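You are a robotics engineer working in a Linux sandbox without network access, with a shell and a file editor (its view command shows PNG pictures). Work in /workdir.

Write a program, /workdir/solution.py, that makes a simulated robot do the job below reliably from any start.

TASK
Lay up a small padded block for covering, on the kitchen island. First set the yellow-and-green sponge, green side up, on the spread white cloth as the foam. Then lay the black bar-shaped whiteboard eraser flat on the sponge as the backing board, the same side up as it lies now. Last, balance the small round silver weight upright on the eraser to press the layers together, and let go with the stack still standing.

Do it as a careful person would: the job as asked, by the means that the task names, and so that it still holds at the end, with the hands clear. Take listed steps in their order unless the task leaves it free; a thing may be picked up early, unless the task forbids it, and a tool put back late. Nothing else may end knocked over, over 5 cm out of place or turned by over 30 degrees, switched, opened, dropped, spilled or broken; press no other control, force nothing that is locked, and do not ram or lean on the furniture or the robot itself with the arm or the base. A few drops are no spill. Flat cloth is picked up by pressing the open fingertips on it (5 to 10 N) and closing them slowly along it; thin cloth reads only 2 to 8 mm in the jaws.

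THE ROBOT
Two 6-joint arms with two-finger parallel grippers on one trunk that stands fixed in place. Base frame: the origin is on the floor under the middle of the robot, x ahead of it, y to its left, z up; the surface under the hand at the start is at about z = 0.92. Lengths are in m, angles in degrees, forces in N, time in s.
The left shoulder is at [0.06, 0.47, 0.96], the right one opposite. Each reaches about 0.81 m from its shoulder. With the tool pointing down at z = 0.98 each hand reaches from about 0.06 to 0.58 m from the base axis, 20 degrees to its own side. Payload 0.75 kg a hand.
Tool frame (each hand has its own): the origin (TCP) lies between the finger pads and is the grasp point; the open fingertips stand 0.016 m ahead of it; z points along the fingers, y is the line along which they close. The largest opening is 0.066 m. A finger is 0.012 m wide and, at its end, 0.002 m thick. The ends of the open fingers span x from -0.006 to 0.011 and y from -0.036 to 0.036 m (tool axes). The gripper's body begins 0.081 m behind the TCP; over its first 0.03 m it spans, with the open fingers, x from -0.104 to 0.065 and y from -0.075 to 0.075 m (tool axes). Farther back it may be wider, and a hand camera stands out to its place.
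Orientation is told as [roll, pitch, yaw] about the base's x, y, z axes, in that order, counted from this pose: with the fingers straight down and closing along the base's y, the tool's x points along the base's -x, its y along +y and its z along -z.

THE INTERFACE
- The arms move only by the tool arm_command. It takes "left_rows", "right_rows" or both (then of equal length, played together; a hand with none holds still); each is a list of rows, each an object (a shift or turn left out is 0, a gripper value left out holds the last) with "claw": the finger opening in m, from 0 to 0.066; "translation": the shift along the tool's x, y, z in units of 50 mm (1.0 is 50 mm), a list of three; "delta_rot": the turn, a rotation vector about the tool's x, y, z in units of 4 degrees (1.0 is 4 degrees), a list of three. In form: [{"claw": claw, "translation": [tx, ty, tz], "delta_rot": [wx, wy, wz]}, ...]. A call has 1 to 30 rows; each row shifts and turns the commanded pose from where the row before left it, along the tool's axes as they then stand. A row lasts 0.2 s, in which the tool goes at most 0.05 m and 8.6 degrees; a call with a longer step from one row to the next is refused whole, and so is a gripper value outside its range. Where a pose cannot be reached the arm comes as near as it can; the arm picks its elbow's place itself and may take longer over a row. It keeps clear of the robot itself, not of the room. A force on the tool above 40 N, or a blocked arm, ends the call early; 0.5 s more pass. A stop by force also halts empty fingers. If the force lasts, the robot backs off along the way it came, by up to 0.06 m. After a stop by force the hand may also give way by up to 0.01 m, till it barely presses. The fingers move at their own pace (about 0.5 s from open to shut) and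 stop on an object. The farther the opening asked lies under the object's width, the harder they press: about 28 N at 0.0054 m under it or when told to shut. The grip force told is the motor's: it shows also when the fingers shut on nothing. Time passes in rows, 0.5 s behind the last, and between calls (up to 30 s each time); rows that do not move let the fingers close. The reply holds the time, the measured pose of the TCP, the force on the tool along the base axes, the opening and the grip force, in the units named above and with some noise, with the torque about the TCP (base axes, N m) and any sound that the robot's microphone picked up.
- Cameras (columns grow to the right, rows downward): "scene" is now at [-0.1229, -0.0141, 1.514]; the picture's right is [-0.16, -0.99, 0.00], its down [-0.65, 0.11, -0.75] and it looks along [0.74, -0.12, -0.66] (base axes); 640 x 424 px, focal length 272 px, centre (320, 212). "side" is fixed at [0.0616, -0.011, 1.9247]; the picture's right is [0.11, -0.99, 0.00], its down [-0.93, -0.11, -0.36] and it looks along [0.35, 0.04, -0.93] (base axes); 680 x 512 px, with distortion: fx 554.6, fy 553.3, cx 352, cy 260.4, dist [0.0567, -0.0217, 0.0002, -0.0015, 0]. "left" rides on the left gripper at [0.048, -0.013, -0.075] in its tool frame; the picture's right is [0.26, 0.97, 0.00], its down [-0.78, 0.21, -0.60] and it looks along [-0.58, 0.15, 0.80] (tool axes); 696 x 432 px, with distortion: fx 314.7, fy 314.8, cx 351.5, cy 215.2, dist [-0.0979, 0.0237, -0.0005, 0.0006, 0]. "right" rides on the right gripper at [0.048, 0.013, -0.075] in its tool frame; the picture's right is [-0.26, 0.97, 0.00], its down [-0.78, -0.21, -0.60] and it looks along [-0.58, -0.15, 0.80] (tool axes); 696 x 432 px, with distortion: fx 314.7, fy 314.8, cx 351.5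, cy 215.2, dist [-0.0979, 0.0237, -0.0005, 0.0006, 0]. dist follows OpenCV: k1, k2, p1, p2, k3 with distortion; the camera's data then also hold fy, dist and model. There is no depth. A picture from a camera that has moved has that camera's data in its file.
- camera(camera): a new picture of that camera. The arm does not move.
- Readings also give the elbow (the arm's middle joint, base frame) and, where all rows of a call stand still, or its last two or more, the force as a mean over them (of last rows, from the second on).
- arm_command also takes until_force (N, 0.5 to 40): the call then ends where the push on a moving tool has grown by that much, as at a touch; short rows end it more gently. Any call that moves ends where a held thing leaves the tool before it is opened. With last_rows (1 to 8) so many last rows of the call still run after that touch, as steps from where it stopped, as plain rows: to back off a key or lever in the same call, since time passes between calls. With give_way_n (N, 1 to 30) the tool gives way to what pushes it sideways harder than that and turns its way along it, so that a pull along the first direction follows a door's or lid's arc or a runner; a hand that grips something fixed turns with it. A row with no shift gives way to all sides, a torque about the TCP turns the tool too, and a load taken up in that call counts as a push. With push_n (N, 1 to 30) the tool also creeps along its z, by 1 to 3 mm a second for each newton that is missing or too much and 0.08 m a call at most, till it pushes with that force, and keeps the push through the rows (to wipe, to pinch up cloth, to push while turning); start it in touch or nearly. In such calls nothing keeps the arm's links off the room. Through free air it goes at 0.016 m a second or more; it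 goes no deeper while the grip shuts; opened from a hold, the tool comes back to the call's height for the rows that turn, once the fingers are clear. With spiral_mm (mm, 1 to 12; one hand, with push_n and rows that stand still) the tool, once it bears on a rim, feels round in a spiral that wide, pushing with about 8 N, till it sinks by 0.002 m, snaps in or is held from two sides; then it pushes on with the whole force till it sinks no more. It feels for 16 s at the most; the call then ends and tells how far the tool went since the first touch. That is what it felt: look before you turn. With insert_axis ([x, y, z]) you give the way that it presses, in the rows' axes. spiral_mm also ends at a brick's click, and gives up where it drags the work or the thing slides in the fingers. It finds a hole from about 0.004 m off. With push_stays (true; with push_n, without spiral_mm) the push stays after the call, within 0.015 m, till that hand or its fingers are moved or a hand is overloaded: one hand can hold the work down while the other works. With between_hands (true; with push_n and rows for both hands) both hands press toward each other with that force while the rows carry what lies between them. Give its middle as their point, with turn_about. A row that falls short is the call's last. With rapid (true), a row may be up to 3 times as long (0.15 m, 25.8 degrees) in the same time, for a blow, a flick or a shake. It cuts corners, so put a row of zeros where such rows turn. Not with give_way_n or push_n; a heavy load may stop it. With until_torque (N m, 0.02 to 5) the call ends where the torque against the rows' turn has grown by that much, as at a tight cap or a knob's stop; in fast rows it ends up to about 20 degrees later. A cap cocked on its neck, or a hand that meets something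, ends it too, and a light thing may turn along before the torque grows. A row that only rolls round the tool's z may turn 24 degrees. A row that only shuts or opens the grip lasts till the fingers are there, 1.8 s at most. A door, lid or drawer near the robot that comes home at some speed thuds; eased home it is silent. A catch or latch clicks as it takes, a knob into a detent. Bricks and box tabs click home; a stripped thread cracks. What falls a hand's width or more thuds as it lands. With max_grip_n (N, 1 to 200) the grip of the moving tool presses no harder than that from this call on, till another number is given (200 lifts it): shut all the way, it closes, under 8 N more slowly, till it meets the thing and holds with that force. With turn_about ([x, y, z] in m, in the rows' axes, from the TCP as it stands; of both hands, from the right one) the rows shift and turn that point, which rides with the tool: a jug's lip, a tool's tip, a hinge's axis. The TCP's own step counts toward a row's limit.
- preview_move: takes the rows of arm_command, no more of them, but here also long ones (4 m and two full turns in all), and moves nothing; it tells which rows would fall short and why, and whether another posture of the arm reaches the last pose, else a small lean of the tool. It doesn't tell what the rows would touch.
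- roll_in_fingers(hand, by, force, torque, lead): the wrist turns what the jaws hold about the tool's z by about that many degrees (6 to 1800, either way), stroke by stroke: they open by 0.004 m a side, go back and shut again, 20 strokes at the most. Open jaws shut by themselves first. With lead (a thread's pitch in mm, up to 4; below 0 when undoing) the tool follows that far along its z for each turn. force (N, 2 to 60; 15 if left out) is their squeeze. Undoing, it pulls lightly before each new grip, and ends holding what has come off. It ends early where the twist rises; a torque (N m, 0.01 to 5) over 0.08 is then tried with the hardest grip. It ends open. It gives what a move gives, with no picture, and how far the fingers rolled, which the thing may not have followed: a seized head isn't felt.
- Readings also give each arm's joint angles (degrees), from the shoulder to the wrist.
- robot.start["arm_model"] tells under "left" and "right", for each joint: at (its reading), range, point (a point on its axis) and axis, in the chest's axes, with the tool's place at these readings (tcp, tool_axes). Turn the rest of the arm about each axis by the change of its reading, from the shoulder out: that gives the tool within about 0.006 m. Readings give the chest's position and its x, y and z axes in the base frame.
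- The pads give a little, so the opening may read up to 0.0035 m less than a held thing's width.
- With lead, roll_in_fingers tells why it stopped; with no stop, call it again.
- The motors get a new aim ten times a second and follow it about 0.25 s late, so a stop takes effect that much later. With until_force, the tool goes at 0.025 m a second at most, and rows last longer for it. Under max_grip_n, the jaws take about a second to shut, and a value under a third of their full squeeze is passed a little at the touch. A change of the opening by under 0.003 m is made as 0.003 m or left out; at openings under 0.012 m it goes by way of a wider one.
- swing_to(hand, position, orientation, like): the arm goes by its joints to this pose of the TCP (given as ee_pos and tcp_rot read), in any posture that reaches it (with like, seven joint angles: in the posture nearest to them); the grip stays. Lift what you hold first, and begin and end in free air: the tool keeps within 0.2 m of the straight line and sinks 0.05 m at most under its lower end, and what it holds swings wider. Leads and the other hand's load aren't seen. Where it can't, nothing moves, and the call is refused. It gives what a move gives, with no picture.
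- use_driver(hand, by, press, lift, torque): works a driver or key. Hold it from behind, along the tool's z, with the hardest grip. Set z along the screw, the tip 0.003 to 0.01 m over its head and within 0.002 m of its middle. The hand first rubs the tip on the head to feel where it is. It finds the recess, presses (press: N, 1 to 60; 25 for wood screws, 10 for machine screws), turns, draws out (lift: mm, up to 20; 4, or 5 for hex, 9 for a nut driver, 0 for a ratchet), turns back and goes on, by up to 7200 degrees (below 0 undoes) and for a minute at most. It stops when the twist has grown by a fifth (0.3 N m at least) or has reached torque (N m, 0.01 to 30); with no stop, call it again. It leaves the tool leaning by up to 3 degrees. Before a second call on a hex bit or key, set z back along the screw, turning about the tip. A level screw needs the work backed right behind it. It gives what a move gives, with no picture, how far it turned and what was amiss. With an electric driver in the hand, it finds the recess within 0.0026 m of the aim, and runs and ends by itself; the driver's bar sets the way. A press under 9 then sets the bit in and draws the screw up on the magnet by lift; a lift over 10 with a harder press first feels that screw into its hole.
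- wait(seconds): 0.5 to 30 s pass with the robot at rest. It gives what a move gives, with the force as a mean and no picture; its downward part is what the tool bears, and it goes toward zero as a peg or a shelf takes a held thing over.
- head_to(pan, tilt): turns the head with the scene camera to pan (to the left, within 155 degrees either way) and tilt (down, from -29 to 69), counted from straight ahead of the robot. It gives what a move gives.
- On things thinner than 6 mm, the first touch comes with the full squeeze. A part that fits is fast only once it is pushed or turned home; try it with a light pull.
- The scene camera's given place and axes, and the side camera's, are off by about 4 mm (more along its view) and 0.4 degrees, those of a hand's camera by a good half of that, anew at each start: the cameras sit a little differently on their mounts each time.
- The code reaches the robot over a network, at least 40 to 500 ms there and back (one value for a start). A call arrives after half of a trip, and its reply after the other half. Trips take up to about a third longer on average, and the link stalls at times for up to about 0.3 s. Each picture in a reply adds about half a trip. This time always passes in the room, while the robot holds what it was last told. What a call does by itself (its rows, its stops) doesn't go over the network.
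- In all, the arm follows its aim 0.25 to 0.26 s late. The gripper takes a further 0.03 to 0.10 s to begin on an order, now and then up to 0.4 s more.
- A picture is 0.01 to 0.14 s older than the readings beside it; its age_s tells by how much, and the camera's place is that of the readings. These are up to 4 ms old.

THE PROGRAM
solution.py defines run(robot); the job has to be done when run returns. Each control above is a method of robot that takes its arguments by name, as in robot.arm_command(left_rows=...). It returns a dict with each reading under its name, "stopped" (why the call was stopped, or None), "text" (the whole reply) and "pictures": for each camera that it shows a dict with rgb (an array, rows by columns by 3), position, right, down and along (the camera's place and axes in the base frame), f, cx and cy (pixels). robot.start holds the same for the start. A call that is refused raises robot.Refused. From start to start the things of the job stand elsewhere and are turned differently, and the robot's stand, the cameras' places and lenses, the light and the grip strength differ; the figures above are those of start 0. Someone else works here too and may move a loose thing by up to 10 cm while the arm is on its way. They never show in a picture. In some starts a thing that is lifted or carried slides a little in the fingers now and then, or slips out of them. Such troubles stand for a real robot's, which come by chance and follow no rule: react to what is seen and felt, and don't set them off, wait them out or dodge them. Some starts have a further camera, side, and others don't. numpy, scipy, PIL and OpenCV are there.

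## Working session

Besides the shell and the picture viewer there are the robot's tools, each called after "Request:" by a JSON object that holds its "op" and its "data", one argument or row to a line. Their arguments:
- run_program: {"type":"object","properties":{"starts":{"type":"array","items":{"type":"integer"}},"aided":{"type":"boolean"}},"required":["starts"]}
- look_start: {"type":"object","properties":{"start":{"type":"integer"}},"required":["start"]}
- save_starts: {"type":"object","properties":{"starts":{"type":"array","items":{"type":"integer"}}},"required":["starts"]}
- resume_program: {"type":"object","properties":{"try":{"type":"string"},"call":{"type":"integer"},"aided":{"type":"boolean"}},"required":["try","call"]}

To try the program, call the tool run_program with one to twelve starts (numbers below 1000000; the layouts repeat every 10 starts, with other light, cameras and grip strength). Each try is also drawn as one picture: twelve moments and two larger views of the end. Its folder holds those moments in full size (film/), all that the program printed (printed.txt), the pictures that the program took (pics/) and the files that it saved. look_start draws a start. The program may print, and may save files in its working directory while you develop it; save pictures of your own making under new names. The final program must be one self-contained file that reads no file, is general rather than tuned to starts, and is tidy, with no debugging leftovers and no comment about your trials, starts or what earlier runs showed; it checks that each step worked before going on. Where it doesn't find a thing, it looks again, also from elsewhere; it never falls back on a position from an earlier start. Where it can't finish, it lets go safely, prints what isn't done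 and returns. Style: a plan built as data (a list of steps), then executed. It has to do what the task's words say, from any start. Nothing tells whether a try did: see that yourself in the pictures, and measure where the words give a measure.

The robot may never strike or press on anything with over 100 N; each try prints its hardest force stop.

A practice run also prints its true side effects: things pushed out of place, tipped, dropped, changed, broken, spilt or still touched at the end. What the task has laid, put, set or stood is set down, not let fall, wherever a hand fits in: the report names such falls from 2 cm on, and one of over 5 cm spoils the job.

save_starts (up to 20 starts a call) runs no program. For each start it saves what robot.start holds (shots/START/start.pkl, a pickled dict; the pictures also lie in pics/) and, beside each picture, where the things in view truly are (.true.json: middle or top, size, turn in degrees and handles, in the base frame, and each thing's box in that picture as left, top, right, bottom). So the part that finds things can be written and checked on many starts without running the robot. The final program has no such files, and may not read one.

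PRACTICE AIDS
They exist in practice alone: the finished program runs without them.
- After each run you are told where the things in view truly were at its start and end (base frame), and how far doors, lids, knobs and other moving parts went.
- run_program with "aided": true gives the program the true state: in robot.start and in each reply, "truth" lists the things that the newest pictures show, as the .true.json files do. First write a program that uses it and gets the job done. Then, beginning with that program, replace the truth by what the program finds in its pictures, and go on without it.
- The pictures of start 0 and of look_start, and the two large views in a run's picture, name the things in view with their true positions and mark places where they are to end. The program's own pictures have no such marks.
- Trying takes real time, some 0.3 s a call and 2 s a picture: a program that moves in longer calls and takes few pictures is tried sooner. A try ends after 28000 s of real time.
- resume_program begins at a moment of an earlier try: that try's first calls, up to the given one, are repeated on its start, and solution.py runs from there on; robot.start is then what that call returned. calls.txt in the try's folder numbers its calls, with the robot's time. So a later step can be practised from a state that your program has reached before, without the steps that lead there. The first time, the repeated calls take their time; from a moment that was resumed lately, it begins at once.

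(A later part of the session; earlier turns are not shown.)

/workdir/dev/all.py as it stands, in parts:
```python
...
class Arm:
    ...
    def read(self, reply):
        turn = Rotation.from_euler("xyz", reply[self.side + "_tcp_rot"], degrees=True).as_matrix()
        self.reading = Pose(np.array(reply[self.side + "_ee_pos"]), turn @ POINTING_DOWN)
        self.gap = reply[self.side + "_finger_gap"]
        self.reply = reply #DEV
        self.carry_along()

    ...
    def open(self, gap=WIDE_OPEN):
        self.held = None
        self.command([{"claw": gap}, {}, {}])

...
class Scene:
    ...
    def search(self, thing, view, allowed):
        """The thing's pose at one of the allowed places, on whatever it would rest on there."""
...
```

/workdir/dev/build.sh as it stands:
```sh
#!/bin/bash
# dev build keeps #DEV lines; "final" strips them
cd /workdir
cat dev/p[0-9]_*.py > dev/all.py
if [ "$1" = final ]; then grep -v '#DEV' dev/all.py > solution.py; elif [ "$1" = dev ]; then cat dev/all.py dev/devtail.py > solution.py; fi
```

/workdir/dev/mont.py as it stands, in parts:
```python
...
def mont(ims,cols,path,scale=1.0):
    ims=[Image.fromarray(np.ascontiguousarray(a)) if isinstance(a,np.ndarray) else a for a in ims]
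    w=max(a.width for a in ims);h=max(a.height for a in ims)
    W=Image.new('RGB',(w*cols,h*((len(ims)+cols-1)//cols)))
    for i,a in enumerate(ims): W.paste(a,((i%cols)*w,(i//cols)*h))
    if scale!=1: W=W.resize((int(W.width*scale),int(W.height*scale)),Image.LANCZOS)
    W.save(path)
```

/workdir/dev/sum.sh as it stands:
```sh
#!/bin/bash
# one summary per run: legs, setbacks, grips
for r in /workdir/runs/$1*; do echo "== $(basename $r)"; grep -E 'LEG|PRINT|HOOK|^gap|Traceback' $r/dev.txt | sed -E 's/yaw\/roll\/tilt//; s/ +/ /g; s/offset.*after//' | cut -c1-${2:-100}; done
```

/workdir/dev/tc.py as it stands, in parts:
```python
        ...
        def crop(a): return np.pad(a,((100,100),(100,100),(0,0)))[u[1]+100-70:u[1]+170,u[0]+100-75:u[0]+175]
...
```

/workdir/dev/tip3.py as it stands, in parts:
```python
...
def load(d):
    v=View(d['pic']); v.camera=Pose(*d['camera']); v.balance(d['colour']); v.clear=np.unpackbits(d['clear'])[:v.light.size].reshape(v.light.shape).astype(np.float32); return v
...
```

```bash
cd /workdir; dev/sum.sh 043_start125 120 | head -12; awk '{printf "%s:%s ", $1, substr($4,1,3)}' runs/043_start125/calls.txt | cut -c1-900; echo; grep -n '^#\|PRINT\|STOPPED' runs/043_start125/dev.txt | cut -c1-40 | head -50 | tr '\n' ';'
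```

```text
== 043_start125
LEG sponge stack left cost 1.91 [ 29.4 0. -40. ] -> [ 59.2 0. -40. ] to [524.4 118.4 924.9]
gap 0.0335 2.6  [ 0.3 0.3 -1.3]
LEG eraser shift right cost 1.62 [18.1 0. 0. ] -> [43.2 0. 0. ] to [330. -60. 920.]
gap 0.029 20.0  [ 0.6 -0.3 1. ]
LEG eraser stack left cost 0.54 [-19.3 0. -25. ] -> [ 1.1 0. -25. ] to [525.5 120.8 955.5]
gap 0.0293 19.9  [-1.4 1.1 -1. ]
PRINT Looking again: the eraser has slipped out of the fingers
LEG eraser stack left cost 0.45 [ -4.1 0. -25. ] -> [ 1.1 0. -25. ] to [525.5 120.8 955.5]
gap 0.029 20.2  [-0.9 -1. 0.6]
PRINT Looking again: the eraser has slipped out of the fingers
PRINT Looking again: neither arm can bring the eraser to its place
1:arm 2:arm 3:hea 4:cam 5:arm 6:cam 7:arm 8:cam 9:arm 10:cam 11:arm 12:arm 13:cam 14:arm 15:cam 16:arm 17:cam 18:arm 19:cam 20:arm 21:cam 22:arm 23:cam 24:arm 25:cam 26:arm 27:cam 28:arm 29:cam 30:arm 31:arm 32:cam 33:arm 34:cam 35:arm 36:cam 37:arm 38:cam 39:arm 40:cam 41:arm 42:cam 43:arm 44:cam 45:arm 46:cam 47:arm 48:cam 49:arm 50:arm 51:cam 52:arm 53:arm 54:arm 55:arm 56:cam 57:arm 58:cam 59:arm 60:cam 61:arm 62:cam 63:arm 64:arm 65:cam 66:arm 67:arm 68:arm 69:arm 70:cam 71:cam 72:cam 73:cam 74:cam 75:cam 76:cam 77:cam 78:cam 79:cam 80:cam 81:cam 82:cam 83:cam 84:cam 85:cam 86:cam 

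1:#1 head 0;7:#2 left reg (75, 81) err [-2.2 -4.7 -1;9:#3 left reg (67, 68) err [-2.6 -4.7 -0;12:#4 left reg (30, 30) err [-3.  -4.6 -;18:#5 left reg (62, 68) err [-2.6 -4.6 -;19:#6 left reg (163, 170) err [-3.3 -5.9;21:#7 left reg (30, 30) err [-3.6 -5.9 -;23:#8 left reg None err [-3.6 -5.9 -2. ];25:#9 left reg (114, 114) err [-2.8 -6.1;27:#10 head 0;33:#11 right reg (219, 220) err [ 4.2 -0;35:#12 right reg (162, 162) err [ 3.7 -0;38:#13 right reg (128, 128) err [ 3.6 -1;42:#14 right reg (97, 97) err [ 3.8 -0.8;44:#15 right reg (126, 126) err [ 3.8 -0;47:#16 right reg (116, 116) err [ 3.4 -0;50:#17 right reg (148, 148) err [ 3.4 -0;52:#18 right reg (220, 220) err [ 4.1 -0;54:#19 head 0;60:#20 left reg (181, 183) err [-1.2 -3.;62:#21 left reg (109, 111) err [-1.1 -3.;65:#22 left reg (45, 45) err [-1.2 -3.4 ;69:#23 left reg (71, 71) err [-1.4 -3.8 ;71:STOPPED stopped in row 6 (left hand):;72:PRINT Looking again: the eraser has s;73:#24 head 0;79:#25 left reg (196, 197) err [-1.3 -4.;81:#26 left reg (167, 170) err [-1.5 -3.;84:#27 left reg (112, 121) err [-1.7 -3.;88:#28 left reg (52, 52) err [-1.7 -4.1 ;90:STOPPED stopped in row 11 (left hand);91:PRINT Looking again: the eraser has s;92:#29 head 0;97:PRINT Looking again: neither arm can ;98:#30 head 0;103:PRINT Looking again: neither arm can;104:#31 head 0;109:PRINT Looking again: neither arm can;110:#32 head 0;115:PRINT Looking again: neither arm can;116:#33 head 0;121:PRINT Looking again: neither arm can;122:#34 head 0;127:PRINT Looking again: neither arm can;128:#35 head 0;133:PRINT Looking again: neither arm can;134:#36 head 0;139:PRINT Looking again: neither arm can;140:#37 head 0;145:PRINT Looking again: neither arm can;
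```

Request:
{"op": "resume_program", "data": {
  "try": "043_start125",
  "call": 69,
  "aided": true
}}

```text
start 125: the program ran to its end; ended at 343 s after 105 calls; force stops 0; side effects: none; picture: runs/047_start125/film.png
truly, at the start (base frame, m): sponge middle [0.486, -0.102, 0.936]; dish cloth middle [0.523, 0.118, 0.923], its own corners [[0.41, 0.207, 0.924], [0.431, 0.011, 0.923], [0.629, 0.032, 0.923], [0.607, 0.228, 0.923]], 100% lying open; whiteboard eraser middle [0.334, -0.087, 0.933], turned -107.0 degrees; napkin weight middle [0.373, 0.166, 0.933], turned -56.0 degrees; butcher block board middle [0.402, -0.445, 0.932], turned -90.0 degrees; squeezed lime wedge middle [0.442, -0.44, 0.952], turned 10.0 degrees; squeezed lime wedge middle [0.472, -0.38, 0.952], turned -40.0 degrees; squeezed lime wedge middle [0.442, -0.32, 0.952], turned -90.0 degrees
truly, at the end (base frame, m): sponge middle [0.532, 0.116, 0.941]; dish cloth middle [0.529, 0.117, 0.923], its own corners [[0.416, 0.205, 0.924], [0.439, 0.01, 0.923], [0.636, 0.032, 0.923], [0.613, 0.228, 0.923]], 100% lying open; whiteboard eraser middle [0.534, 0.118, 0.97], turned -36.0 degrees; napkin weight middle [0.536, 0.118, 0.996], turned -45.0 degrees; butcher block board middle [0.402, -0.445, 0.932], turned -90.0 degrees; squeezed lime wedge middle [0.442, -0.44, 0.952], turned 10.0 degrees; squeezed lime wedge middle [0.472, -0.38, 0.952], turned -40.0 degrees; squeezed lime wedge middle [0.442, -0.32, 0.952], turned -90.0 degrees
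truly, parts that move: island top drawer slides from 0 (shut) to 450 (open) mm: 0 at the start, 0 to 0 on the way, 0 at the end
Done: the stack stands, and the hands are clear.
```

```bash
cd /workdir; dev/sum.sh 047_ 120
```

```text
== 047_start125
LEG sponge shift left cost 1.65 [-54. 0. -15.] -> [-52.3 0. -15. ] to [360. -30. 920.]
gap 0.0375 2.5  [ 0.8 1.8 -2.6]
LEG eraser shift left cost 1.69 [ 0.6 0. -15. ] -> [ 38.9 0. -15. ] to [360. 270. 920.]
gap 0.0293 20.5  [-0.6 -1. -3.2]
LEG sponge stack left cost 0.28 [ 52.9 0. -20. ] -> [ 52.7 0. -20. ] to [531.8 118.2 924.9]
gap 0.0375 3.0  [-1. 1.4 -4.8]
LEG eraser stack left cost 0.61 [ 42.9 0. -25. ] -> [ 1.1 0. -25. ] to [529.2 117.4 955.3]
gap 0.029 19.7  [-0.5 1.2 0.5]
LEG weight stack left cost 0.63 [ 0.1 0. -25. ] -> [ 2.2 0. -25. ] to [530.5 117.8 981.1]
gap 0.0387 20.2  [-0. -0.5 -1.3]
PRINT Done: the stack stands, and the hands are clear.
```

```bash
cd /workdir; dev/build.sh final; python -c "import solution"; python -m pyflakes solution.py 2>&1 | head; awk 'length>120' solution.py; wc -l solution.py; grep -n 'DEV\|self.last\|\.scores' solution.py; cp solution.py dev/cand_v2.py
```

```text
python3.13: No module named pyflakes
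1418 solution.py
```

Request:
{"op": "run_program", "data": {
  "starts": [126,127,128,129,130,131,132,133,134,135,136,137]
}}

```text
start 126: the program ran to its end; ended at 183 s after 83 calls; force stops 0; side effects: none; picture: runs/048_start126/film.png
truly, at the start (base frame, m): sponge middle [0.604, -0.29, 0.936]; dish cloth middle [0.523, -0.082, 0.923], its own corners [[0.41, 0.007, 0.924], [0.431, -0.189, 0.923], [0.629, -0.168, 0.923], [0.607, 0.028, 0.923]], 100% lying open; whiteboard eraser middle [0.303, -0.203, 0.933], turned 148.0 degrees; napkin weight middle [0.621, 0.067, 0.933], turned 21.0 degrees; squeezed lime wedge middle [0.551, -0.52, 0.952], turned -90.0 degrees; squeezed lime wedge middle [0.581, -0.58, 0.952], turned -40.0 degrees
truly, at the end (base frame, m): sponge middle [0.526, -0.08, 0.941]; dish cloth middle [0.522, -0.082, 0.923], its own corners [[0.41, 0.007, 0.924], [0.43, -0.189, 0.923], [0.628, -0.168, 0.923], [0.607, 0.028, 0.923]], 100% lying open; whiteboard eraser middle [0.526, -0.08, 0.97], turned 53.0 degrees; napkin weight middle [0.527, -0.078, 0.996], turned -1.0 degrees; butcher block board middle [0.511, -0.645, 0.932], turned -90.0 degrees; squeezed lime wedge middle [0.551, -0.64, 0.952], turned 10.0 degrees; squeezed lime wedge middle [0.551, -0.52, 0.952], turned -90.0 degrees; squeezed lime wedge middle [0.581, -0.58, 0.952], turned -40.0 degrees
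Done: the stack stands, and the hands are clear.

start 127: the program ran to its end; ended at 329 s after 189 calls; force stops 0; side effects: none; picture: runs/048_start127/film.png
truly, at the start (base frame, m): sponge middle [0.496, -0.306, 0.936]; dish cloth middle [0.523, -0.082, 0.923], its own corners [[0.41, 0.007, 0.924], [0.431, -0.189, 0.923], [0.629, -0.168, 0.923], [0.607, 0.028, 0.923]], 100% lying open; whiteboard eraser middle [0.337, -0.159, 0.933], turned 25.0 degrees; napkin weight middle [0.47, 0.133, 0.933], turned -18.0 degrees; squeezed lime wedge middle [0.464, -0.52, 0.952], turned -90.0 degrees; squeezed lime wedge middle [0.494, -0.58, 0.952], turned -40.0 degrees; butcher block board middle [0.424, -0.645, 0.932], turned -90.0 degrees; squeezed lime wedge middle [0.464, -0.64, 0.952], turned 10.0 degrees
truly, at the end (base frame, m): sponge middle [0.457, -0.084, 0.941]; dish cloth middle [0.456, -0.084, 0.923], its own corners [[0.32, -0.044, 0.924], [0.412, -0.217, 0.923], [0.586, -0.124, 0.923], [0.494, 0.05, 0.923]], 100% lying open; whiteboard eraser middle [0.466, -0.086, 0.969], turned 46.0 degrees; napkin weight middle [0.468, -0.084, 0.996], turned -45.0 degrees; butcher block board middle [0.424, -0.645, 0.932], turned -90.0 degrees; squeezed lime wedge middle [0.464, -0.64, 0.952], turned 10.0 degrees; squeezed lime wedge middle [0.464, -0.52, 0.952], turned -90.0 degrees; squeezed lime wedge middle [0.494, -0.58, 0.952], turned -40.0 degrees
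Done: the stack stands, and the hands are clear.

start 128: the program ran to its end; ended at 177 s after 93 calls; force stops 0; side effects: none; picture: runs/048_start128/film.png
truly, at the start (base frame, m): sponge middle [0.659, -0.318, 0.936]; dish cloth middle [0.523, -0.082, 0.923], its own corners [[0.41, 0.007, 0.924], [0.431, -0.189, 0.923], [0.629, -0.168, 0.923], [0.607, 0.028, 0.923]], 100% lying open; whiteboard eraser middle [0.36, -0.333, 0.933], turned 86.0 degrees; napkin weight middle [0.538, 0.102, 0.933], turned -80.0 degrees; squeezed lime wedge middle [0.666, -0.52, 0.952], turned -90.0 degrees; squeezed lime wedge middle [0.696, -0.58, 0.952], turned -40.0 degrees; butcher block board middle [0.626, -0.645, 0.932], turned -90.0 degrees; squeezed lime wedge middle [0.666, -0.64, 0.952], turned 10.0 degrees
truly, at the end (base frame, m): sponge middle [0.529, -0.082, 0.941]; dish cloth middle [0.529, -0.059, 0.923], its own corners [[0.406, 0.014, 0.924], [0.452, -0.177, 0.923], [0.644, -0.131, 0.923], [0.599, 0.061, 0.923]], 100% lying open; whiteboard eraser middle [0.53, -0.082, 0.97], turned 22.0 degrees; napkin weight middle [0.532, -0.081, 0.996], turned -113.0 degrees; butcher block board middle [0.626, -0.645, 0.932], turned -90.0 degrees; squeezed lime wedge middle [0.666, -0.64, 0.952], turned 10.0 degrees; squeezed lime wedge middle [0.666, -0.52, 0.952], turned -90.0 degrees
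Looking again: the weight is not where it was
Done: the stack stands, and the hands are clear.

start 129: the program ran to its end; ended at 129 s after 65 calls; force stops 0; side effects: none; picture: runs/048_start129/film.png
truly, at the start (base frame, m): sponge middle [0.46, -0.014, 0.936]; dish cloth middle [0.573, 0.168, 0.923], its own corners [[0.46, 0.257, 0.924], [0.481, 0.061, 0.923], [0.679, 0.082, 0.923], [0.657, 0.278, 0.923]], 100% lying open; whiteboard eraser middle [0.333, -0.071, 0.933], turned 121.0 degrees; napkin weight middle [0.392, 0.202, 0.933], turned -61.0 degrees; butcher block board middle [0.441, -0.395, 0.932], turned -90.0 degrees; squeezed lime wedge middle [0.481, -0.39, 0.952], turned 10.0 degrees; squeezed lime wedge middle [0.511, -0.33, 0.952], turned -40.0 degrees
truly, at the end (base frame, m): sponge middle [0.576, 0.169, 0.941]; dish cloth middle [0.574, 0.169, 0.923], its own corners [[0.461, 0.258, 0.924], [0.482, 0.062, 0.923], [0.68, 0.082, 0.923], [0.658, 0.278, 0.923]], 100% lying open; whiteboard eraser middle [0.576, 0.17, 0.97], turned 149.0 degrees; napkin weight middle [0.577, 0.17, 0.996], turned -47.0 degrees; butcher block board middle [0.441, -0.395, 0.932], turned -90.0 degrees; squeezed lime wedge middle [0.481, -0.39, 0.952], turned 10.0 degrees; squeezed lime wedge middle [0.511, -0.33, 0.952], turned -40.0 degrees; squeezed lime wedge middle [0.481, -0.27, 0.952], turned -90.0 degrees
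Done: the stack stands, and the hands are clear.

start 130: the program ran to its end; ended at 157 s after 83 calls; force stops 0; side effects: none; picture: runs/048_start130/film.png
truly, at the start (base frame, m): sponge middle [0.491, -0.319, 0.936]; dish cloth middle [0.523, -0.132, 0.923], its own corners [[0.41, -0.043, 0.924], [0.431, -0.239, 0.923], [0.629, -0.218, 0.923], [0.607, -0.022, 0.923]], 100% lying open; whiteboard eraser middle [0.37, -0.307, 0.933], turned -72.0 degrees; napkin weight middle [0.588, 0.063, 0.933], turned -139.0 degrees; squeezed lime wedge middle [0.537, -0.57, 0.952], turned -90.0 degrees
truly, at the end (base frame, m): sponge middle [0.53, -0.135, 0.941]; dish cloth middle [0.521, -0.132, 0.923], its own corners [[0.409, -0.043, 0.924], [0.43, -0.238, 0.923], [0.627, -0.219, 0.923], [0.607, -0.023, 0.923]], 100% lying open; whiteboard eraser middle [0.532, -0.135, 0.97], turned -145.0 degrees; napkin weight middle [0.532, -0.133, 0.996], turned -179.0 degrees; butcher block board middle [0.497, -0.695, 0.932], turned -90.0 degrees; squeezed lime wedge middle [0.537, -0.69, 0.952], turned 10.0 degrees; squeezed lime wedge middle [0.537, -0.57, 0.952], turned -90.0 degrees; squeezed lime wedge middle [0.567, -0.63, 0.952], turned -40.0 degrees
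Done: the stack stands, and the hands are clear.

start 131: the program ran to its end; ended at 171 s after 81 calls; force stops 0; side effects: none; picture: runs/048_start131/film.png
truly, at the start (base frame, m): sponge middle [0.493, -0.069, 0.936]; dish cloth middle [0.573, 0.168, 0.923], its own corners [[0.46, 0.257, 0.924], [0.482, 0.061, 0.923], [0.679, 0.082, 0.923], [0.657, 0.278, 0.923]], 100% lying open; whiteboard eraser middle [0.366, 0.072, 0.933], turned -163.0 degrees; napkin weight middle [0.412, 0.244, 0.933], turned 11.0 degrees; butcher block board middle [0.437, -0.395, 0.932], turned -90.0 degrees; squeezed lime wedge middle [0.477, -0.39, 0.952], turned 10.0 degrees; squeezed lime wedge middle [0.507, -0.33, 0.952], turned -40.0 degrees; squeezed lime wedge middle [0.477, -0.27, 0.952], turned -90.0 degrees
truly, at the end (base frame, m): sponge middle [0.577, 0.168, 0.941]; dish cloth middle [0.573, 0.168, 0.923], its own corners [[0.46, 0.257, 0.924], [0.481, 0.061, 0.923], [0.679, 0.082, 0.923], [0.657, 0.278, 0.923]], 100% lying open; whiteboard eraser middle [0.578, 0.165, 0.97], turned 163.0 degrees; napkin weight middle [0.58, 0.165, 0.996], turned 26.0 degrees; butcher block board middle [0.437, -0.395, 0.932], turned -90.0 degrees; squeezed lime wedge middle [0.477, -0.39, 0.952], turned 10.0 degrees; squeezed lime wedge middle [0.507, -0.33, 0.952], turned -40.0 degrees; squeezed lime wedge middle [0.477, -0.27, 0.952], turned -90.0 degrees
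truly, parts that move: island top drawer slides from 0 (shut) to 450 (open) mm: 0 at the start, 0 to 0 on the way, 0 at the end
Done: the stack stands, and the hands are clear.

start 132: the program ran to its end; ended at 163 s after 82 calls; force stops 0; side effects: none; picture: runs/048_start132/film.png
truly, at the start (base frame, m): sponge middle [0.692, -0.238, 0.936]; dish cloth middle [0.523, -0.082, 0.923], its own corners [[0.41, 0.007, 0.924], [0.431, -0.189, 0.923], [0.629, -0.168, 0.923], [0.607, 0.028, 0.923]], 100% lying open; whiteboard eraser middle [0.41, -0.315, 0.933], turned -113.0 degrees; napkin weight middle [0.685, 0.109, 0.933], turned -160.0 degrees
truly, at the end (base frame, m): sponge middle [0.525, -0.086, 0.941]; dish cloth middle [0.523, -0.082, 0.923], its own corners [[0.41, 0.007, 0.924], [0.432, -0.189, 0.923], [0.629, -0.168, 0.923], [0.608, 0.028, 0.923]], 100% lying open; whiteboard eraser middle [0.526, -0.086, 0.97], turned -125.0 degrees; napkin weight middle [0.527, -0.086, 0.996], turned 162.0 degrees; butcher block board middle [0.607, -0.645, 0.932], turned -90.0 degrees; squeezed lime wedge middle [0.647, -0.64, 0.952], turned 10.0 degrees; squeezed lime wedge middle [0.647, -0.52, 0.952], turned -90.0 degrees; squeezed lime wedge middle [0.677, -0.58, 0.952], turned -40.0 degrees
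Done: the stack stands, and the hands are clear.

start 133: the program ran to its end; ended at 166 s after 95 calls; force stops 0; side effects: none; picture: runs/048_start133/film.png
truly, at the start (base frame, m): sponge middle [0.629, -0.312, 0.936]; dish cloth middle [0.523, -0.082, 0.923], its own corners [[0.41, 0.007, 0.924], [0.431, -0.189, 0.923], [0.629, -0.168, 0.923], [0.607, 0.028, 0.923]], 100% lying open; whiteboard eraser middle [0.503, -0.324, 0.933], turned -147.0 degrees; napkin weight middle [0.526, 0.094, 0.933], turned -55.0 degrees
truly, at the end (base frame, m): sponge middle [0.527, -0.084, 0.941]; dish cloth middle [0.521, -0.084, 0.923], its own corners [[0.408, 0.005, 0.924], [0.43, -0.191, 0.923], [0.628, -0.17, 0.923], [0.605, 0.026, 0.923]], 100% lying open; whiteboard eraser middle [0.53, -0.085, 0.97], turned -154.0 degrees; napkin weight middle [0.532, -0.085, 0.996], turned -104.0 degrees; butcher block board middle [0.633, -0.645, 0.932], turned -90.0 degrees; squeezed lime wedge middle [0.673, -0.64, 0.952], turned 10.0 degrees; squeezed lime wedge middle [0.673, -0.52, 0.952], turned -90.0 degrees
Looking again: the weight is not where it was
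Done: the stack stands, and the hands are clear.

start 134: the program ran to its end; ended at 158 s after 87 calls; force stops 0; side effects: none; picture: runs/048_start134/film.png
truly, at the start (base frame, m): sponge middle [0.645, -0.267, 0.936]; dish cloth middle [0.523, -0.082, 0.923], its own corners [[0.41, 0.007, 0.924], [0.431, -0.189, 0.923], [0.629, -0.168, 0.923], [0.607, 0.028, 0.923]], 100% lying open; whiteboard eraser middle [0.514, -0.249, 0.933], turned 118.0 degrees; napkin weight middle [0.669, 0.148, 0.933], turned 73.0 degrees; squeezed lime wedge middle [0.633, -0.52, 0.952], turned -90.0 degrees; butcher block board middle [0.593, -0.645, 0.932], turned -90.0 degrees; squeezed lime wedge middle [0.633, -0.64, 0.952], turned 10.0 degrees
truly, at the end (base frame, m): sponge middle [0.526, -0.085, 0.941]; dish cloth middle [0.523, -0.082, 0.923], its own corners [[0.41, 0.007, 0.924], [0.432, -0.189, 0.923], [0.63, -0.168, 0.923], [0.608, 0.028, 0.923]], 100% lying open; whiteboard eraser middle [0.526, -0.086, 0.97], turned 57.0 degrees; napkin weight middle [0.526, -0.084, 0.996], turned 26.0 degrees; butcher block board middle [0.593, -0.645, 0.932], turned -90.0 degrees; squeezed lime wedge middle [0.633, -0.64, 0.952], turned 10.0 degrees; squeezed lime wedge middle [0.633, -0.52, 0.952], turned -90.0 degrees; squeezed lime wedge middle [0.663, -0.58, 0.952], turned -40.0 degrees
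Done: the stack stands, and the hands are clear.

start 135: the program ran to its end; ended at 165 s after 82 calls; force stops 0; side effects: none; picture: runs/048_start135/film.png
truly, at the start (base frame, m): sponge middle [0.486, -0.102, 0.936]; dish cloth middle [0.523, 0.118, 0.923], its own corners [[0.41, 0.207, 0.924], [0.431, 0.011, 0.923], [0.629, 0.032, 0.923], [0.607, 0.228, 0.923]], 100% lying open; whiteboard eraser middle [0.334, -0.087, 0.933], turned -107.0 degrees; napkin weight middle [0.373, 0.166, 0.933], turned -56.0 degrees; butcher block board middle [0.402, -0.445, 0.932], turned -90.0 degrees; squeezed lime wedge middle [0.442, -0.44, 0.952], turned 10.0 degrees; squeezed lime wedge middle [0.472, -0.38, 0.952], turned -40.0 degrees; squeezed lime wedge middle [0.442, -0.32, 0.952], turned -90.0 degrees
truly, at the end (base frame, m): sponge middle [0.526, 0.118, 0.941]; dish cloth middle [0.523, 0.117, 0.923], its own corners [[0.408, 0.204, 0.924], [0.433, 0.009, 0.923], [0.63, 0.033, 0.923], [0.605, 0.229, 0.923]], 100% lying open; whiteboard eraser middle [0.527, 0.115, 0.97], turned -34.0 degrees; napkin weight middle [0.528, 0.116, 0.996], turned -46.0 degrees; butcher block board middle [0.402, -0.445, 0.932], turned -90.0 degrees; squeezed lime wedge middle [0.442, -0.44, 0.952], turned 10.0 degrees; squeezed lime wedge middle [0.472, -0.38, 0.952], turned -40.0 degrees; squeezed lime wedge middle [0.442, -0.32, 0.952], turned -90.0 degrees
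truly, parts that move: island top drawer slides from 0 (shut) to 450 (open) mm: 0 at the start, 0 to 0 on the way, 0 at the end
Done: the stack stands, and the hands are clear.

start 136: the program ran to its end; ended at 159 s after 83 calls; force stops 0; side effects: none; picture: runs/048_start136/film.png
truly, at the start (base frame, m): sponge middle [0.604, -0.29, 0.936]; dish cloth middle [0.523, -0.082, 0.923], its own corners [[0.41, 0.007, 0.924], [0.431, -0.189, 0.923], [0.629, -0.168, 0.923], [0.607, 0.028, 0.923]], 100% lying open; whiteboard eraser middle [0.303, -0.203, 0.933], turned 148.0 degrees; napkin weight middle [0.621, 0.067, 0.933], turned 21.0 degrees; squeezed lime wedge middle [0.551, -0.52, 0.952], turned -90.0 degrees
truly, at the end (base frame, m): sponge middle [0.527, -0.081, 0.941]; dish cloth middle [0.523, -0.082, 0.923], its own corners [[0.41, 0.007, 0.924], [0.432, -0.189, 0.923], [0.629, -0.168, 0.923], [0.607, 0.028, 0.923]], 100% lying open; whiteboard eraser middle [0.528, -0.081, 0.97], turned 54.0 degrees; napkin weight middle [0.529, -0.083, 0.996], turned -1.0 degrees; butcher block board middle [0.511, -0.645, 0.932], turned -90.0 degrees; squeezed lime wedge middle [0.551, -0.64, 0.952], turned 10.0 degrees; squeezed lime wedge middle [0.551, -0.52, 0.952], turned -90.0 degrees; squeezed lime wedge middle [0.581, -0.58, 0.952], turned -40.0 degrees
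Done: the stack stands, and the hands are clear.

start 137: the program ran to its end; ended at 159 s after 88 calls; force stops 0; side effects: none; picture: runs/048_start137/film.png
truly, at the start (base frame, m): sponge middle [0.496, -0.306, 0.936]; dish cloth middle [0.523, -0.082, 0.923], its own corners [[0.41, 0.007, 0.924], [0.431, -0.189, 0.923], [0.629, -0.168, 0.923], [0.607, 0.028, 0.923]], 100% lying open; whiteboard eraser middle [0.337, -0.159, 0.933], turned 25.0 degrees; napkin weight middle [0.47, 0.133, 0.933], turned -18.0 degrees; squeezed lime wedge middle [0.464, -0.52, 0.952], turned -90.0 degrees; squeezed lime wedge middle [0.494, -0.58, 0.952], turned -40.0 degrees; squeezed lime wedge middle [0.464, -0.64, 0.952], turned 10.0 degrees; butcher block board middle [0.424, -0.645, 0.932], turned -90.0 degrees
truly, at the end (base frame, m): sponge middle [0.526, -0.084, 0.941]; dish cloth middle [0.521, -0.083, 0.923], its own corners [[0.409, 0.006, 0.924], [0.43, -0.189, 0.923], [0.627, -0.169, 0.923], [0.606, 0.026, 0.923]], 100% lying open; whiteboard eraser middle [0.528, -0.081, 0.97], turned 26.0 degrees; napkin weight middle [0.528, -0.08, 0.996], turned -54.0 degrees; butcher block board middle [0.424, -0.645, 0.932], turned -90.0 degrees; squeezed lime wedge middle [0.464, -0.64, 0.952], turned 10.0 degrees; squeezed lime wedge middle [0.464, -0.52, 0.952], turned -90.0 degrees; squeezed lime wedge middle [0.494, -0.58, 0.952], turned -40.0 degrees
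Done: the stack stands, and the hands are clear.
```

```bash
cd /workdir; cmp solution.py dev/cand_v2.py && cp solution.py dev/good_v2.py; mkdir -p dev/old/v3; cp dev/p[0-9]_*.py dev/old/v3/; ls runs/048_start127/pics | wc -l; ls runs/048_start127/pics | grep scene.png | tr '\n' ' '; echo; ls runs/048_start128/pics | grep scene.png | tr '\n' ' '; cat dev/mont.py
```

```text
176
000_scene.png 005_scene.png 028_scene.png 055_scene.png 078_scene.png 084_scene.png 113_scene.png 134_scene.png 156_scene.png 178_scene.png 199_scene.png 222_scene.png 
000_scene.png 005_scene.png 037_scene.png 063_scene.png 086_scene.png 091_scene.png 116_scene.png from PIL import Image
import numpy as np
def mont(ims,cols,path,scale=1.0):
    ims=[Image.fromarray(np.ascontiguousarray(a)) if isinstance(a,np.ndarray) else a for a in ims]
    w=max(a.width for a in ims);h=max(a.height for a in ims)
    W=Image.new('RGB',(w*cols,h*((len(ims)+cols-1)//cols)))
    for i,a in enumerate(ims): W.paste(a,((i%cols)*w,(i//cols)*h))
    if scale!=1: W=W.resize((int(W.width*scale),int(W.height*scale)),Image.LANCZOS)
    W.save(path)
```

View /workdir/runs/048_start127/film.png

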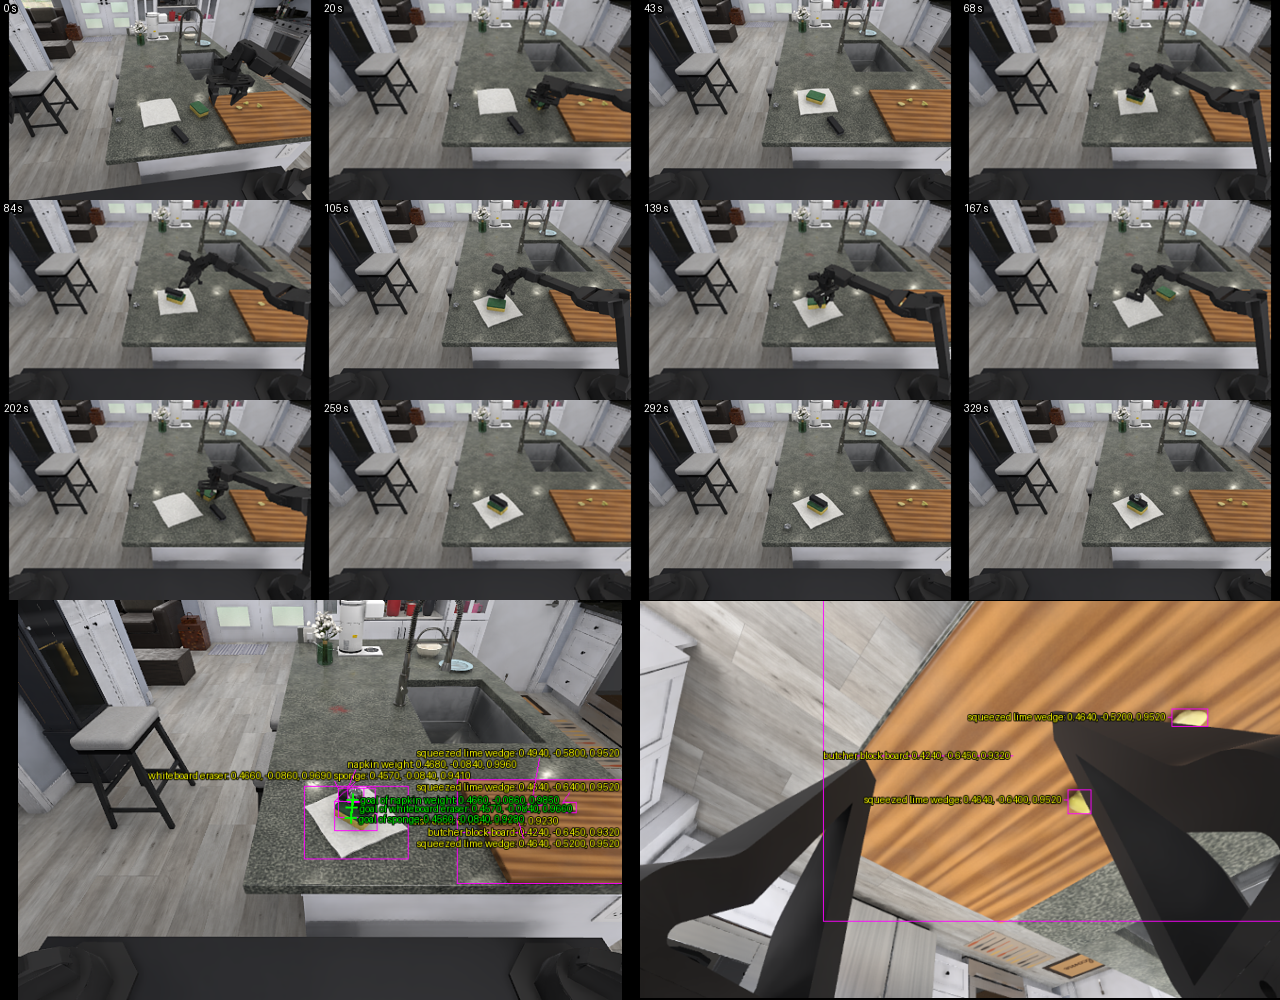

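```bash
cd /workdir; ls runs/048_start127/pics | grep png | sed -n 17,42p | tr '\n' ' '; python - <<'E'
import sys,glob; sys.path.insert(0,'dev')
from mont import mont
from PIL import Image, ImageDraw
d='runs/048_start127/pics/'
fs=sorted(glob.glob(d+'*.png'))
sel=[f for f in fs if 50<=int(f.split('/')[-1][:3])<=113]
ims=[]
for f in sel:
    a=Image.open(f).convert('RGB')
    if 'scene' in f: a=a.crop((230,150,462,294)).resize((696,432),Image.LANCZOS)
    ImageDraw.Draw(a).text((5,5),f.split('/')[-1],fill=(255,255,0),font_size=40); ims.append(a)
mont(ims[:25],5,'pics/m0.png',0.5)
E
```

```text
039_right.png 042_right.png 044_right.png 047_right.png 048_right.png 051_right.png 055_scene.png 058_right.png 060_right.png 062_right.png 065_right.png 068_right.png 071_right.png 073_right.png 077_right.png 078_scene.png 081_right.png 084_scene.png 087_right.png 089_right.png 091_right.png 094_right.png 096_right.png 098_right.png 102_right.png 104_right.png 
```

View /workdir/pics/m0.png

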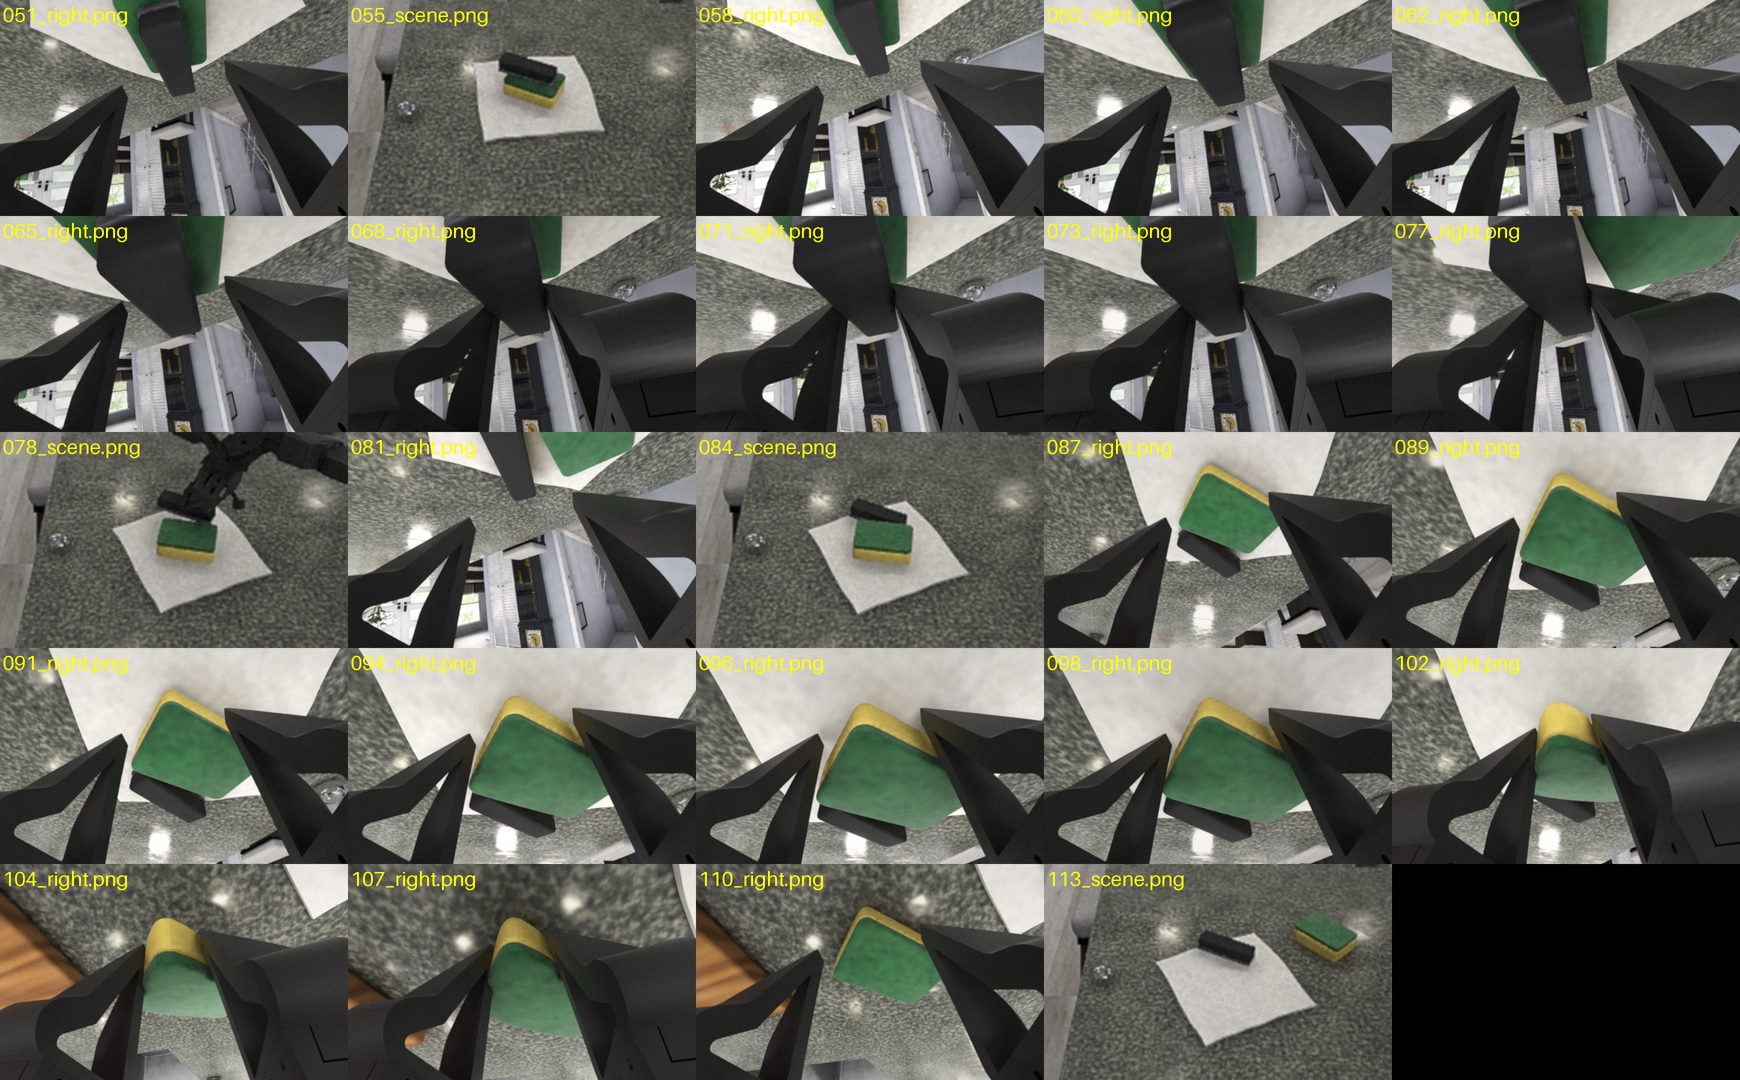

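```bash
cd /workdir; python - <<'E'
import sys,glob; sys.path.insert(0,'dev')
from mont import mont
from PIL import Image, ImageDraw
d='runs/048_start127/pics/'
fs=sorted(glob.glob(d+'*.png'))
sel=[f for f in fs if 36<=int(f.split('/')[-1][:3])<=55]
ims=[]
for f in sel:
    a=Image.open(f).convert('RGB')
    if 'scene' in f: a=a.crop((230,150,462,294)).resize((696,432),Image.LANCZOS)
    ImageDraw.Draw(a).text((5,5),f.split('/')[-1],fill=(255,255,0),font_size=40); ims.append(a)
d='runs/048_start128/pics/'
for f in sorted(glob.glob(d+'*scene.png'))[1:5]:
    a=Image.open(f).convert('RGB').crop((230,130,462,274)).resize((696,432),Image.LANCZOS)
    ImageDraw.Draw(a).text((5,5),'128 '+f.split('/')[-1],fill=(255,255,0),font_size=40); ims.append(a)
mont(ims[:25],4,'pics/m0.png',0.6)
E
```

```text
(no output)
```

View /workdir/pics/m0.png

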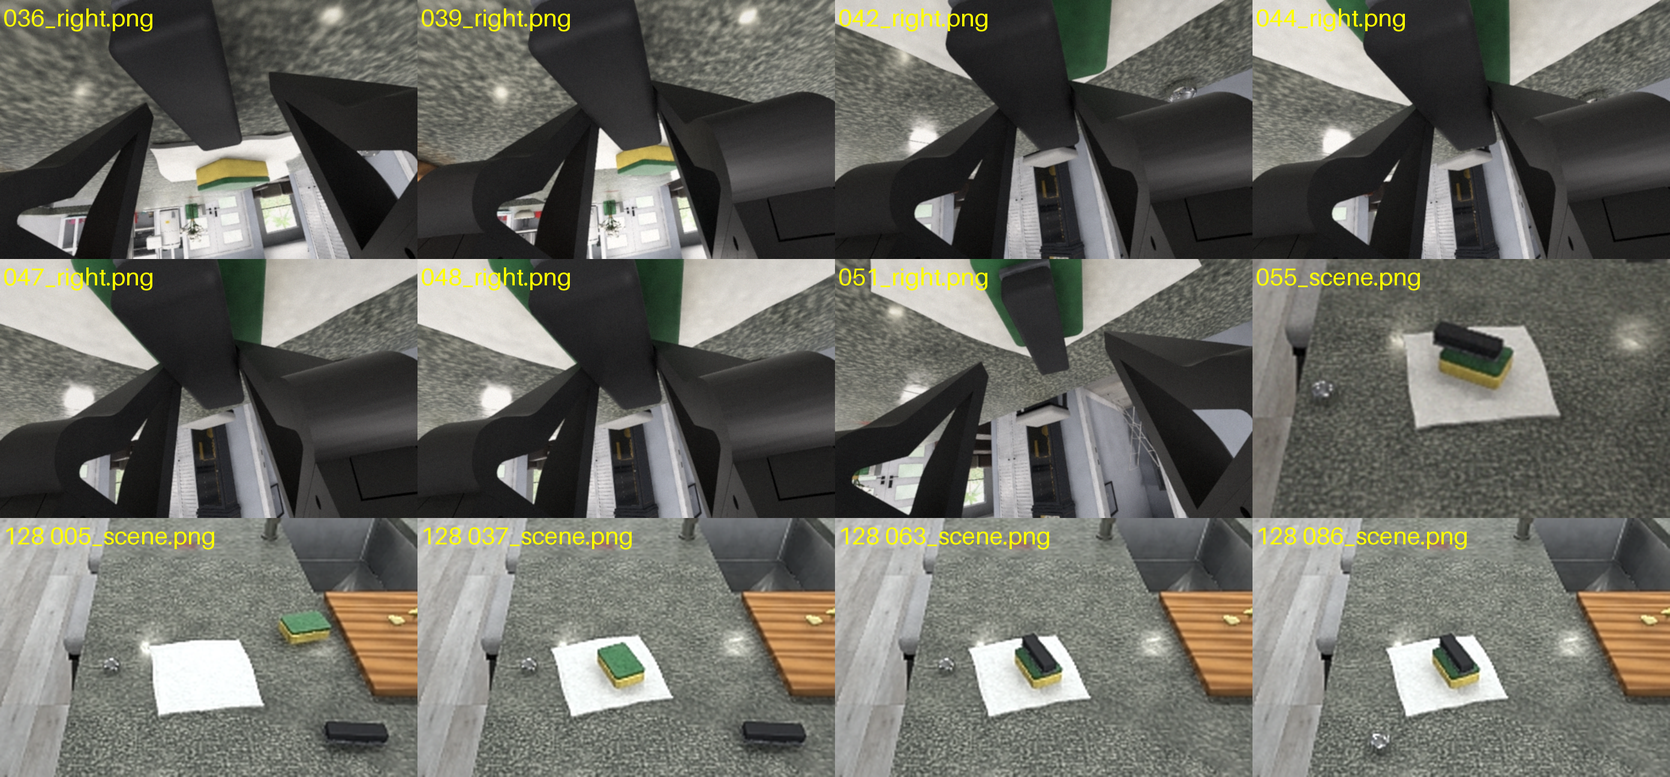

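```bash
cd /workdir; python - <<'E'
import sys,glob; sys.path.insert(0,'dev')
from mont import mont
from PIL import Image, ImageDraw
d='runs/048_start128/pics/'
fs=sorted(glob.glob(d+'*.png'))
sel=[f for f in fs if 6<=int(f.split('/')[-1][:3])<=36]
ims=[]
for f in sel:
    a=Image.open(f).convert('RGB')
    ImageDraw.Draw(a).text((5,5),f.split('/')[-1],fill=(255,255,0),font_size=40); ims.append(a)
mont(ims[:25],4,'pics/m0.png',0.55)
E
ls runs/048_start128/film; head -32 runs/048_start128/calls.txt | awk '{printf "%s:%s@%s ", $1, substr($4,1,3), $2}'
```

```text
00_0s.png
01_13s.png
02_23s.png
03_44s.png
04_55s.png
05_79s.png
06_94s.png
07_106s.png
08_128s.png
09_149s.png
10_166s.png
11_177s.png
1:arm@2.2 2:arm@5.1 3:hea@6.4 4:cam@6.6 5:arm@12.8 6:cam@13.0 7:arm@15.8 8:cam@16.0 9:arm@17.9 10:cam@18.1 11:arm@21.3 12:cam@21.4 13:arm@22.8 14:cam@22.9 15:arm@24.5 16:cam@24.7 17:arm@28.9 18:arm@31.0 19:cam@31.2 20:arm@37.7 21:cam@37.8 22:arm@43.8 23:cam@43.9 24:arm@46.0 25:arm@48.7 26:cam@48.9 27:arm@54.4 28:cam@54.5 29:arm@61.9 30:arm@62.8 31:cam@63.0 32:arm@65.4 
```

View /workdir/pics/m0.png

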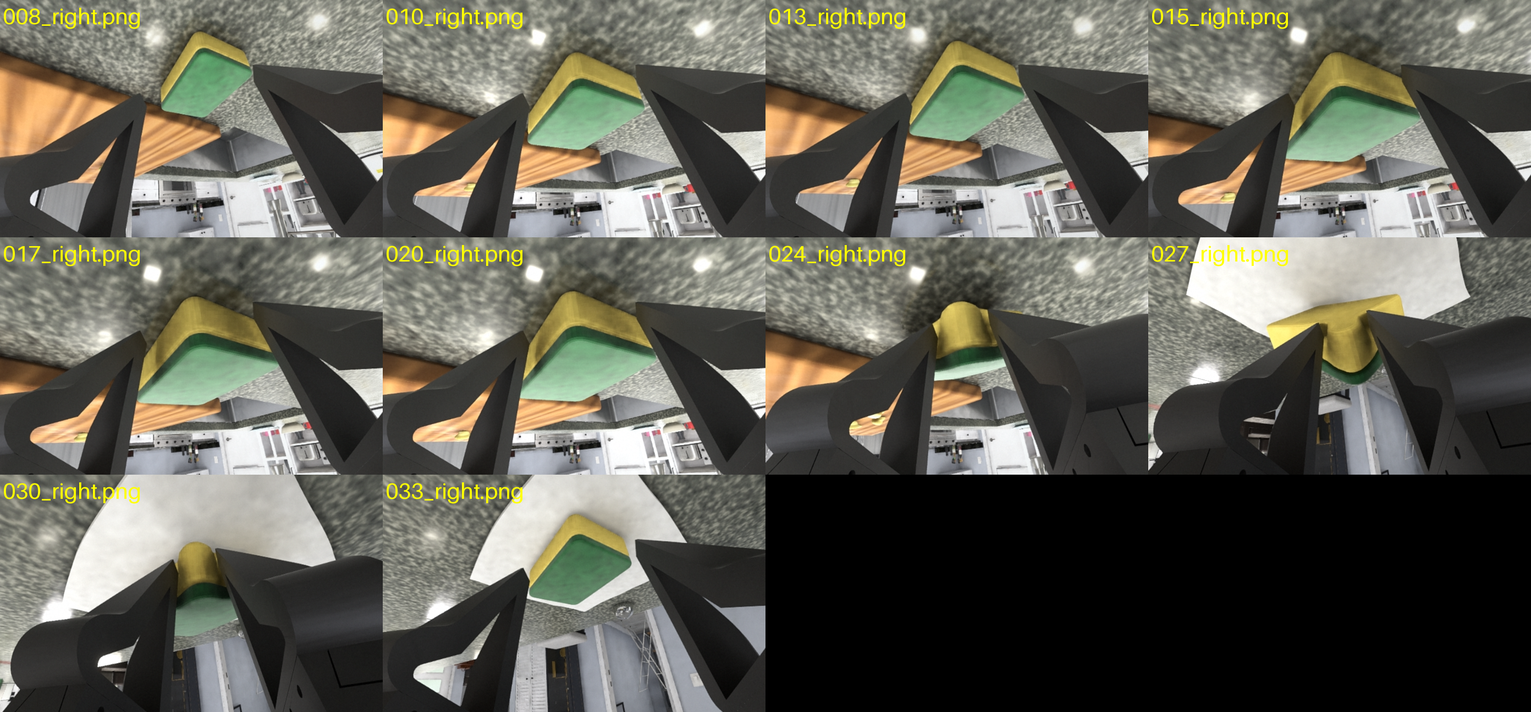

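```bash
cd /workdir; cat > dev/hang.py <<'E'
import sys,glob,pickle,re,cv2,numpy as np; sys.path.insert(0,'/workdir/dev')
from mont import mont
ims=[]
for run in sorted(sum([glob.glob('/workdir/runs/'+g) for g in sys.argv[1:]],[])):
    try: log=pickle.load(open(run+'/log.pkl','rb'))
    except Exception: continue
    hs=[e for e in log if e.get('held')=='sponge']
    if len(hs)<2: continue
    g=re.search(r'^gap (\S+) (\S+) offset',open(run+'/dev.txt').read(),re.M)
    e=hs[1]; a=e['pic']['rgb'][20:330,170:560].copy()
    c0=log[0]['truth'].get('dish cloth'); nxt=[x for x in log if x['n']>e['n'] and x['side']=='head']
    d=np.linalg.norm(np.array(c0['centre'])-nxt[0]['truth']['dish cloth']['centre'])*1000 if c0 and nxt else -1
    cv2.putText(a,f"{run[-3:]} {e['gap']*1000:.0f} {g[2]}N d{d:.0f}",(5,30),0,1,(255,0,0),2); ims.append(a)
mont(ims,8,'/workdir/pics/m0.png',0.55)
E
python dev/hang.py '04[0-3]_*' '046_*'; head -40 dev/exp_grip.py
```

```text
import numpy as np, pickle
from scipy.spatial.transform import Rotation
VAR=%s
def run(robot):
    def show(tag,r):
        c=robot.camera(camera='left'); t={x['name']:x for x in c['truth']}
        print(tag,r['left_finger_gap'],r['left_gripper_force'],r['left_ee_pos'],t.get('napkin weight',{}).get('centre'),r['stopped'] and 'STOP')
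    r=robot.wait(seconds=0.5); R=Rotation.from_euler('xyz',r['left_tcp_rot'],degrees=True).as_matrix()@np.diag([-1,1,-1.])
    fwd=R[:,2]*[1,1,0]; fwd/=np.linalg.norm(fwd)
    def go(v,n=3): return robot.arm_command(left_rows=[{'translation':(R.T@v/0.05/n).tolist()}]*n+[{}])
    f,d,forces=VAR
    show('moved',go(fwd*f+[0,0,-d]))
    for N in forces: show(N,robot.arm_command(left_rows=[{'claw':0.0},{},{}],max_grip_n=N))
    show('lift',go(np.array([0,0,0.03]),5))
```

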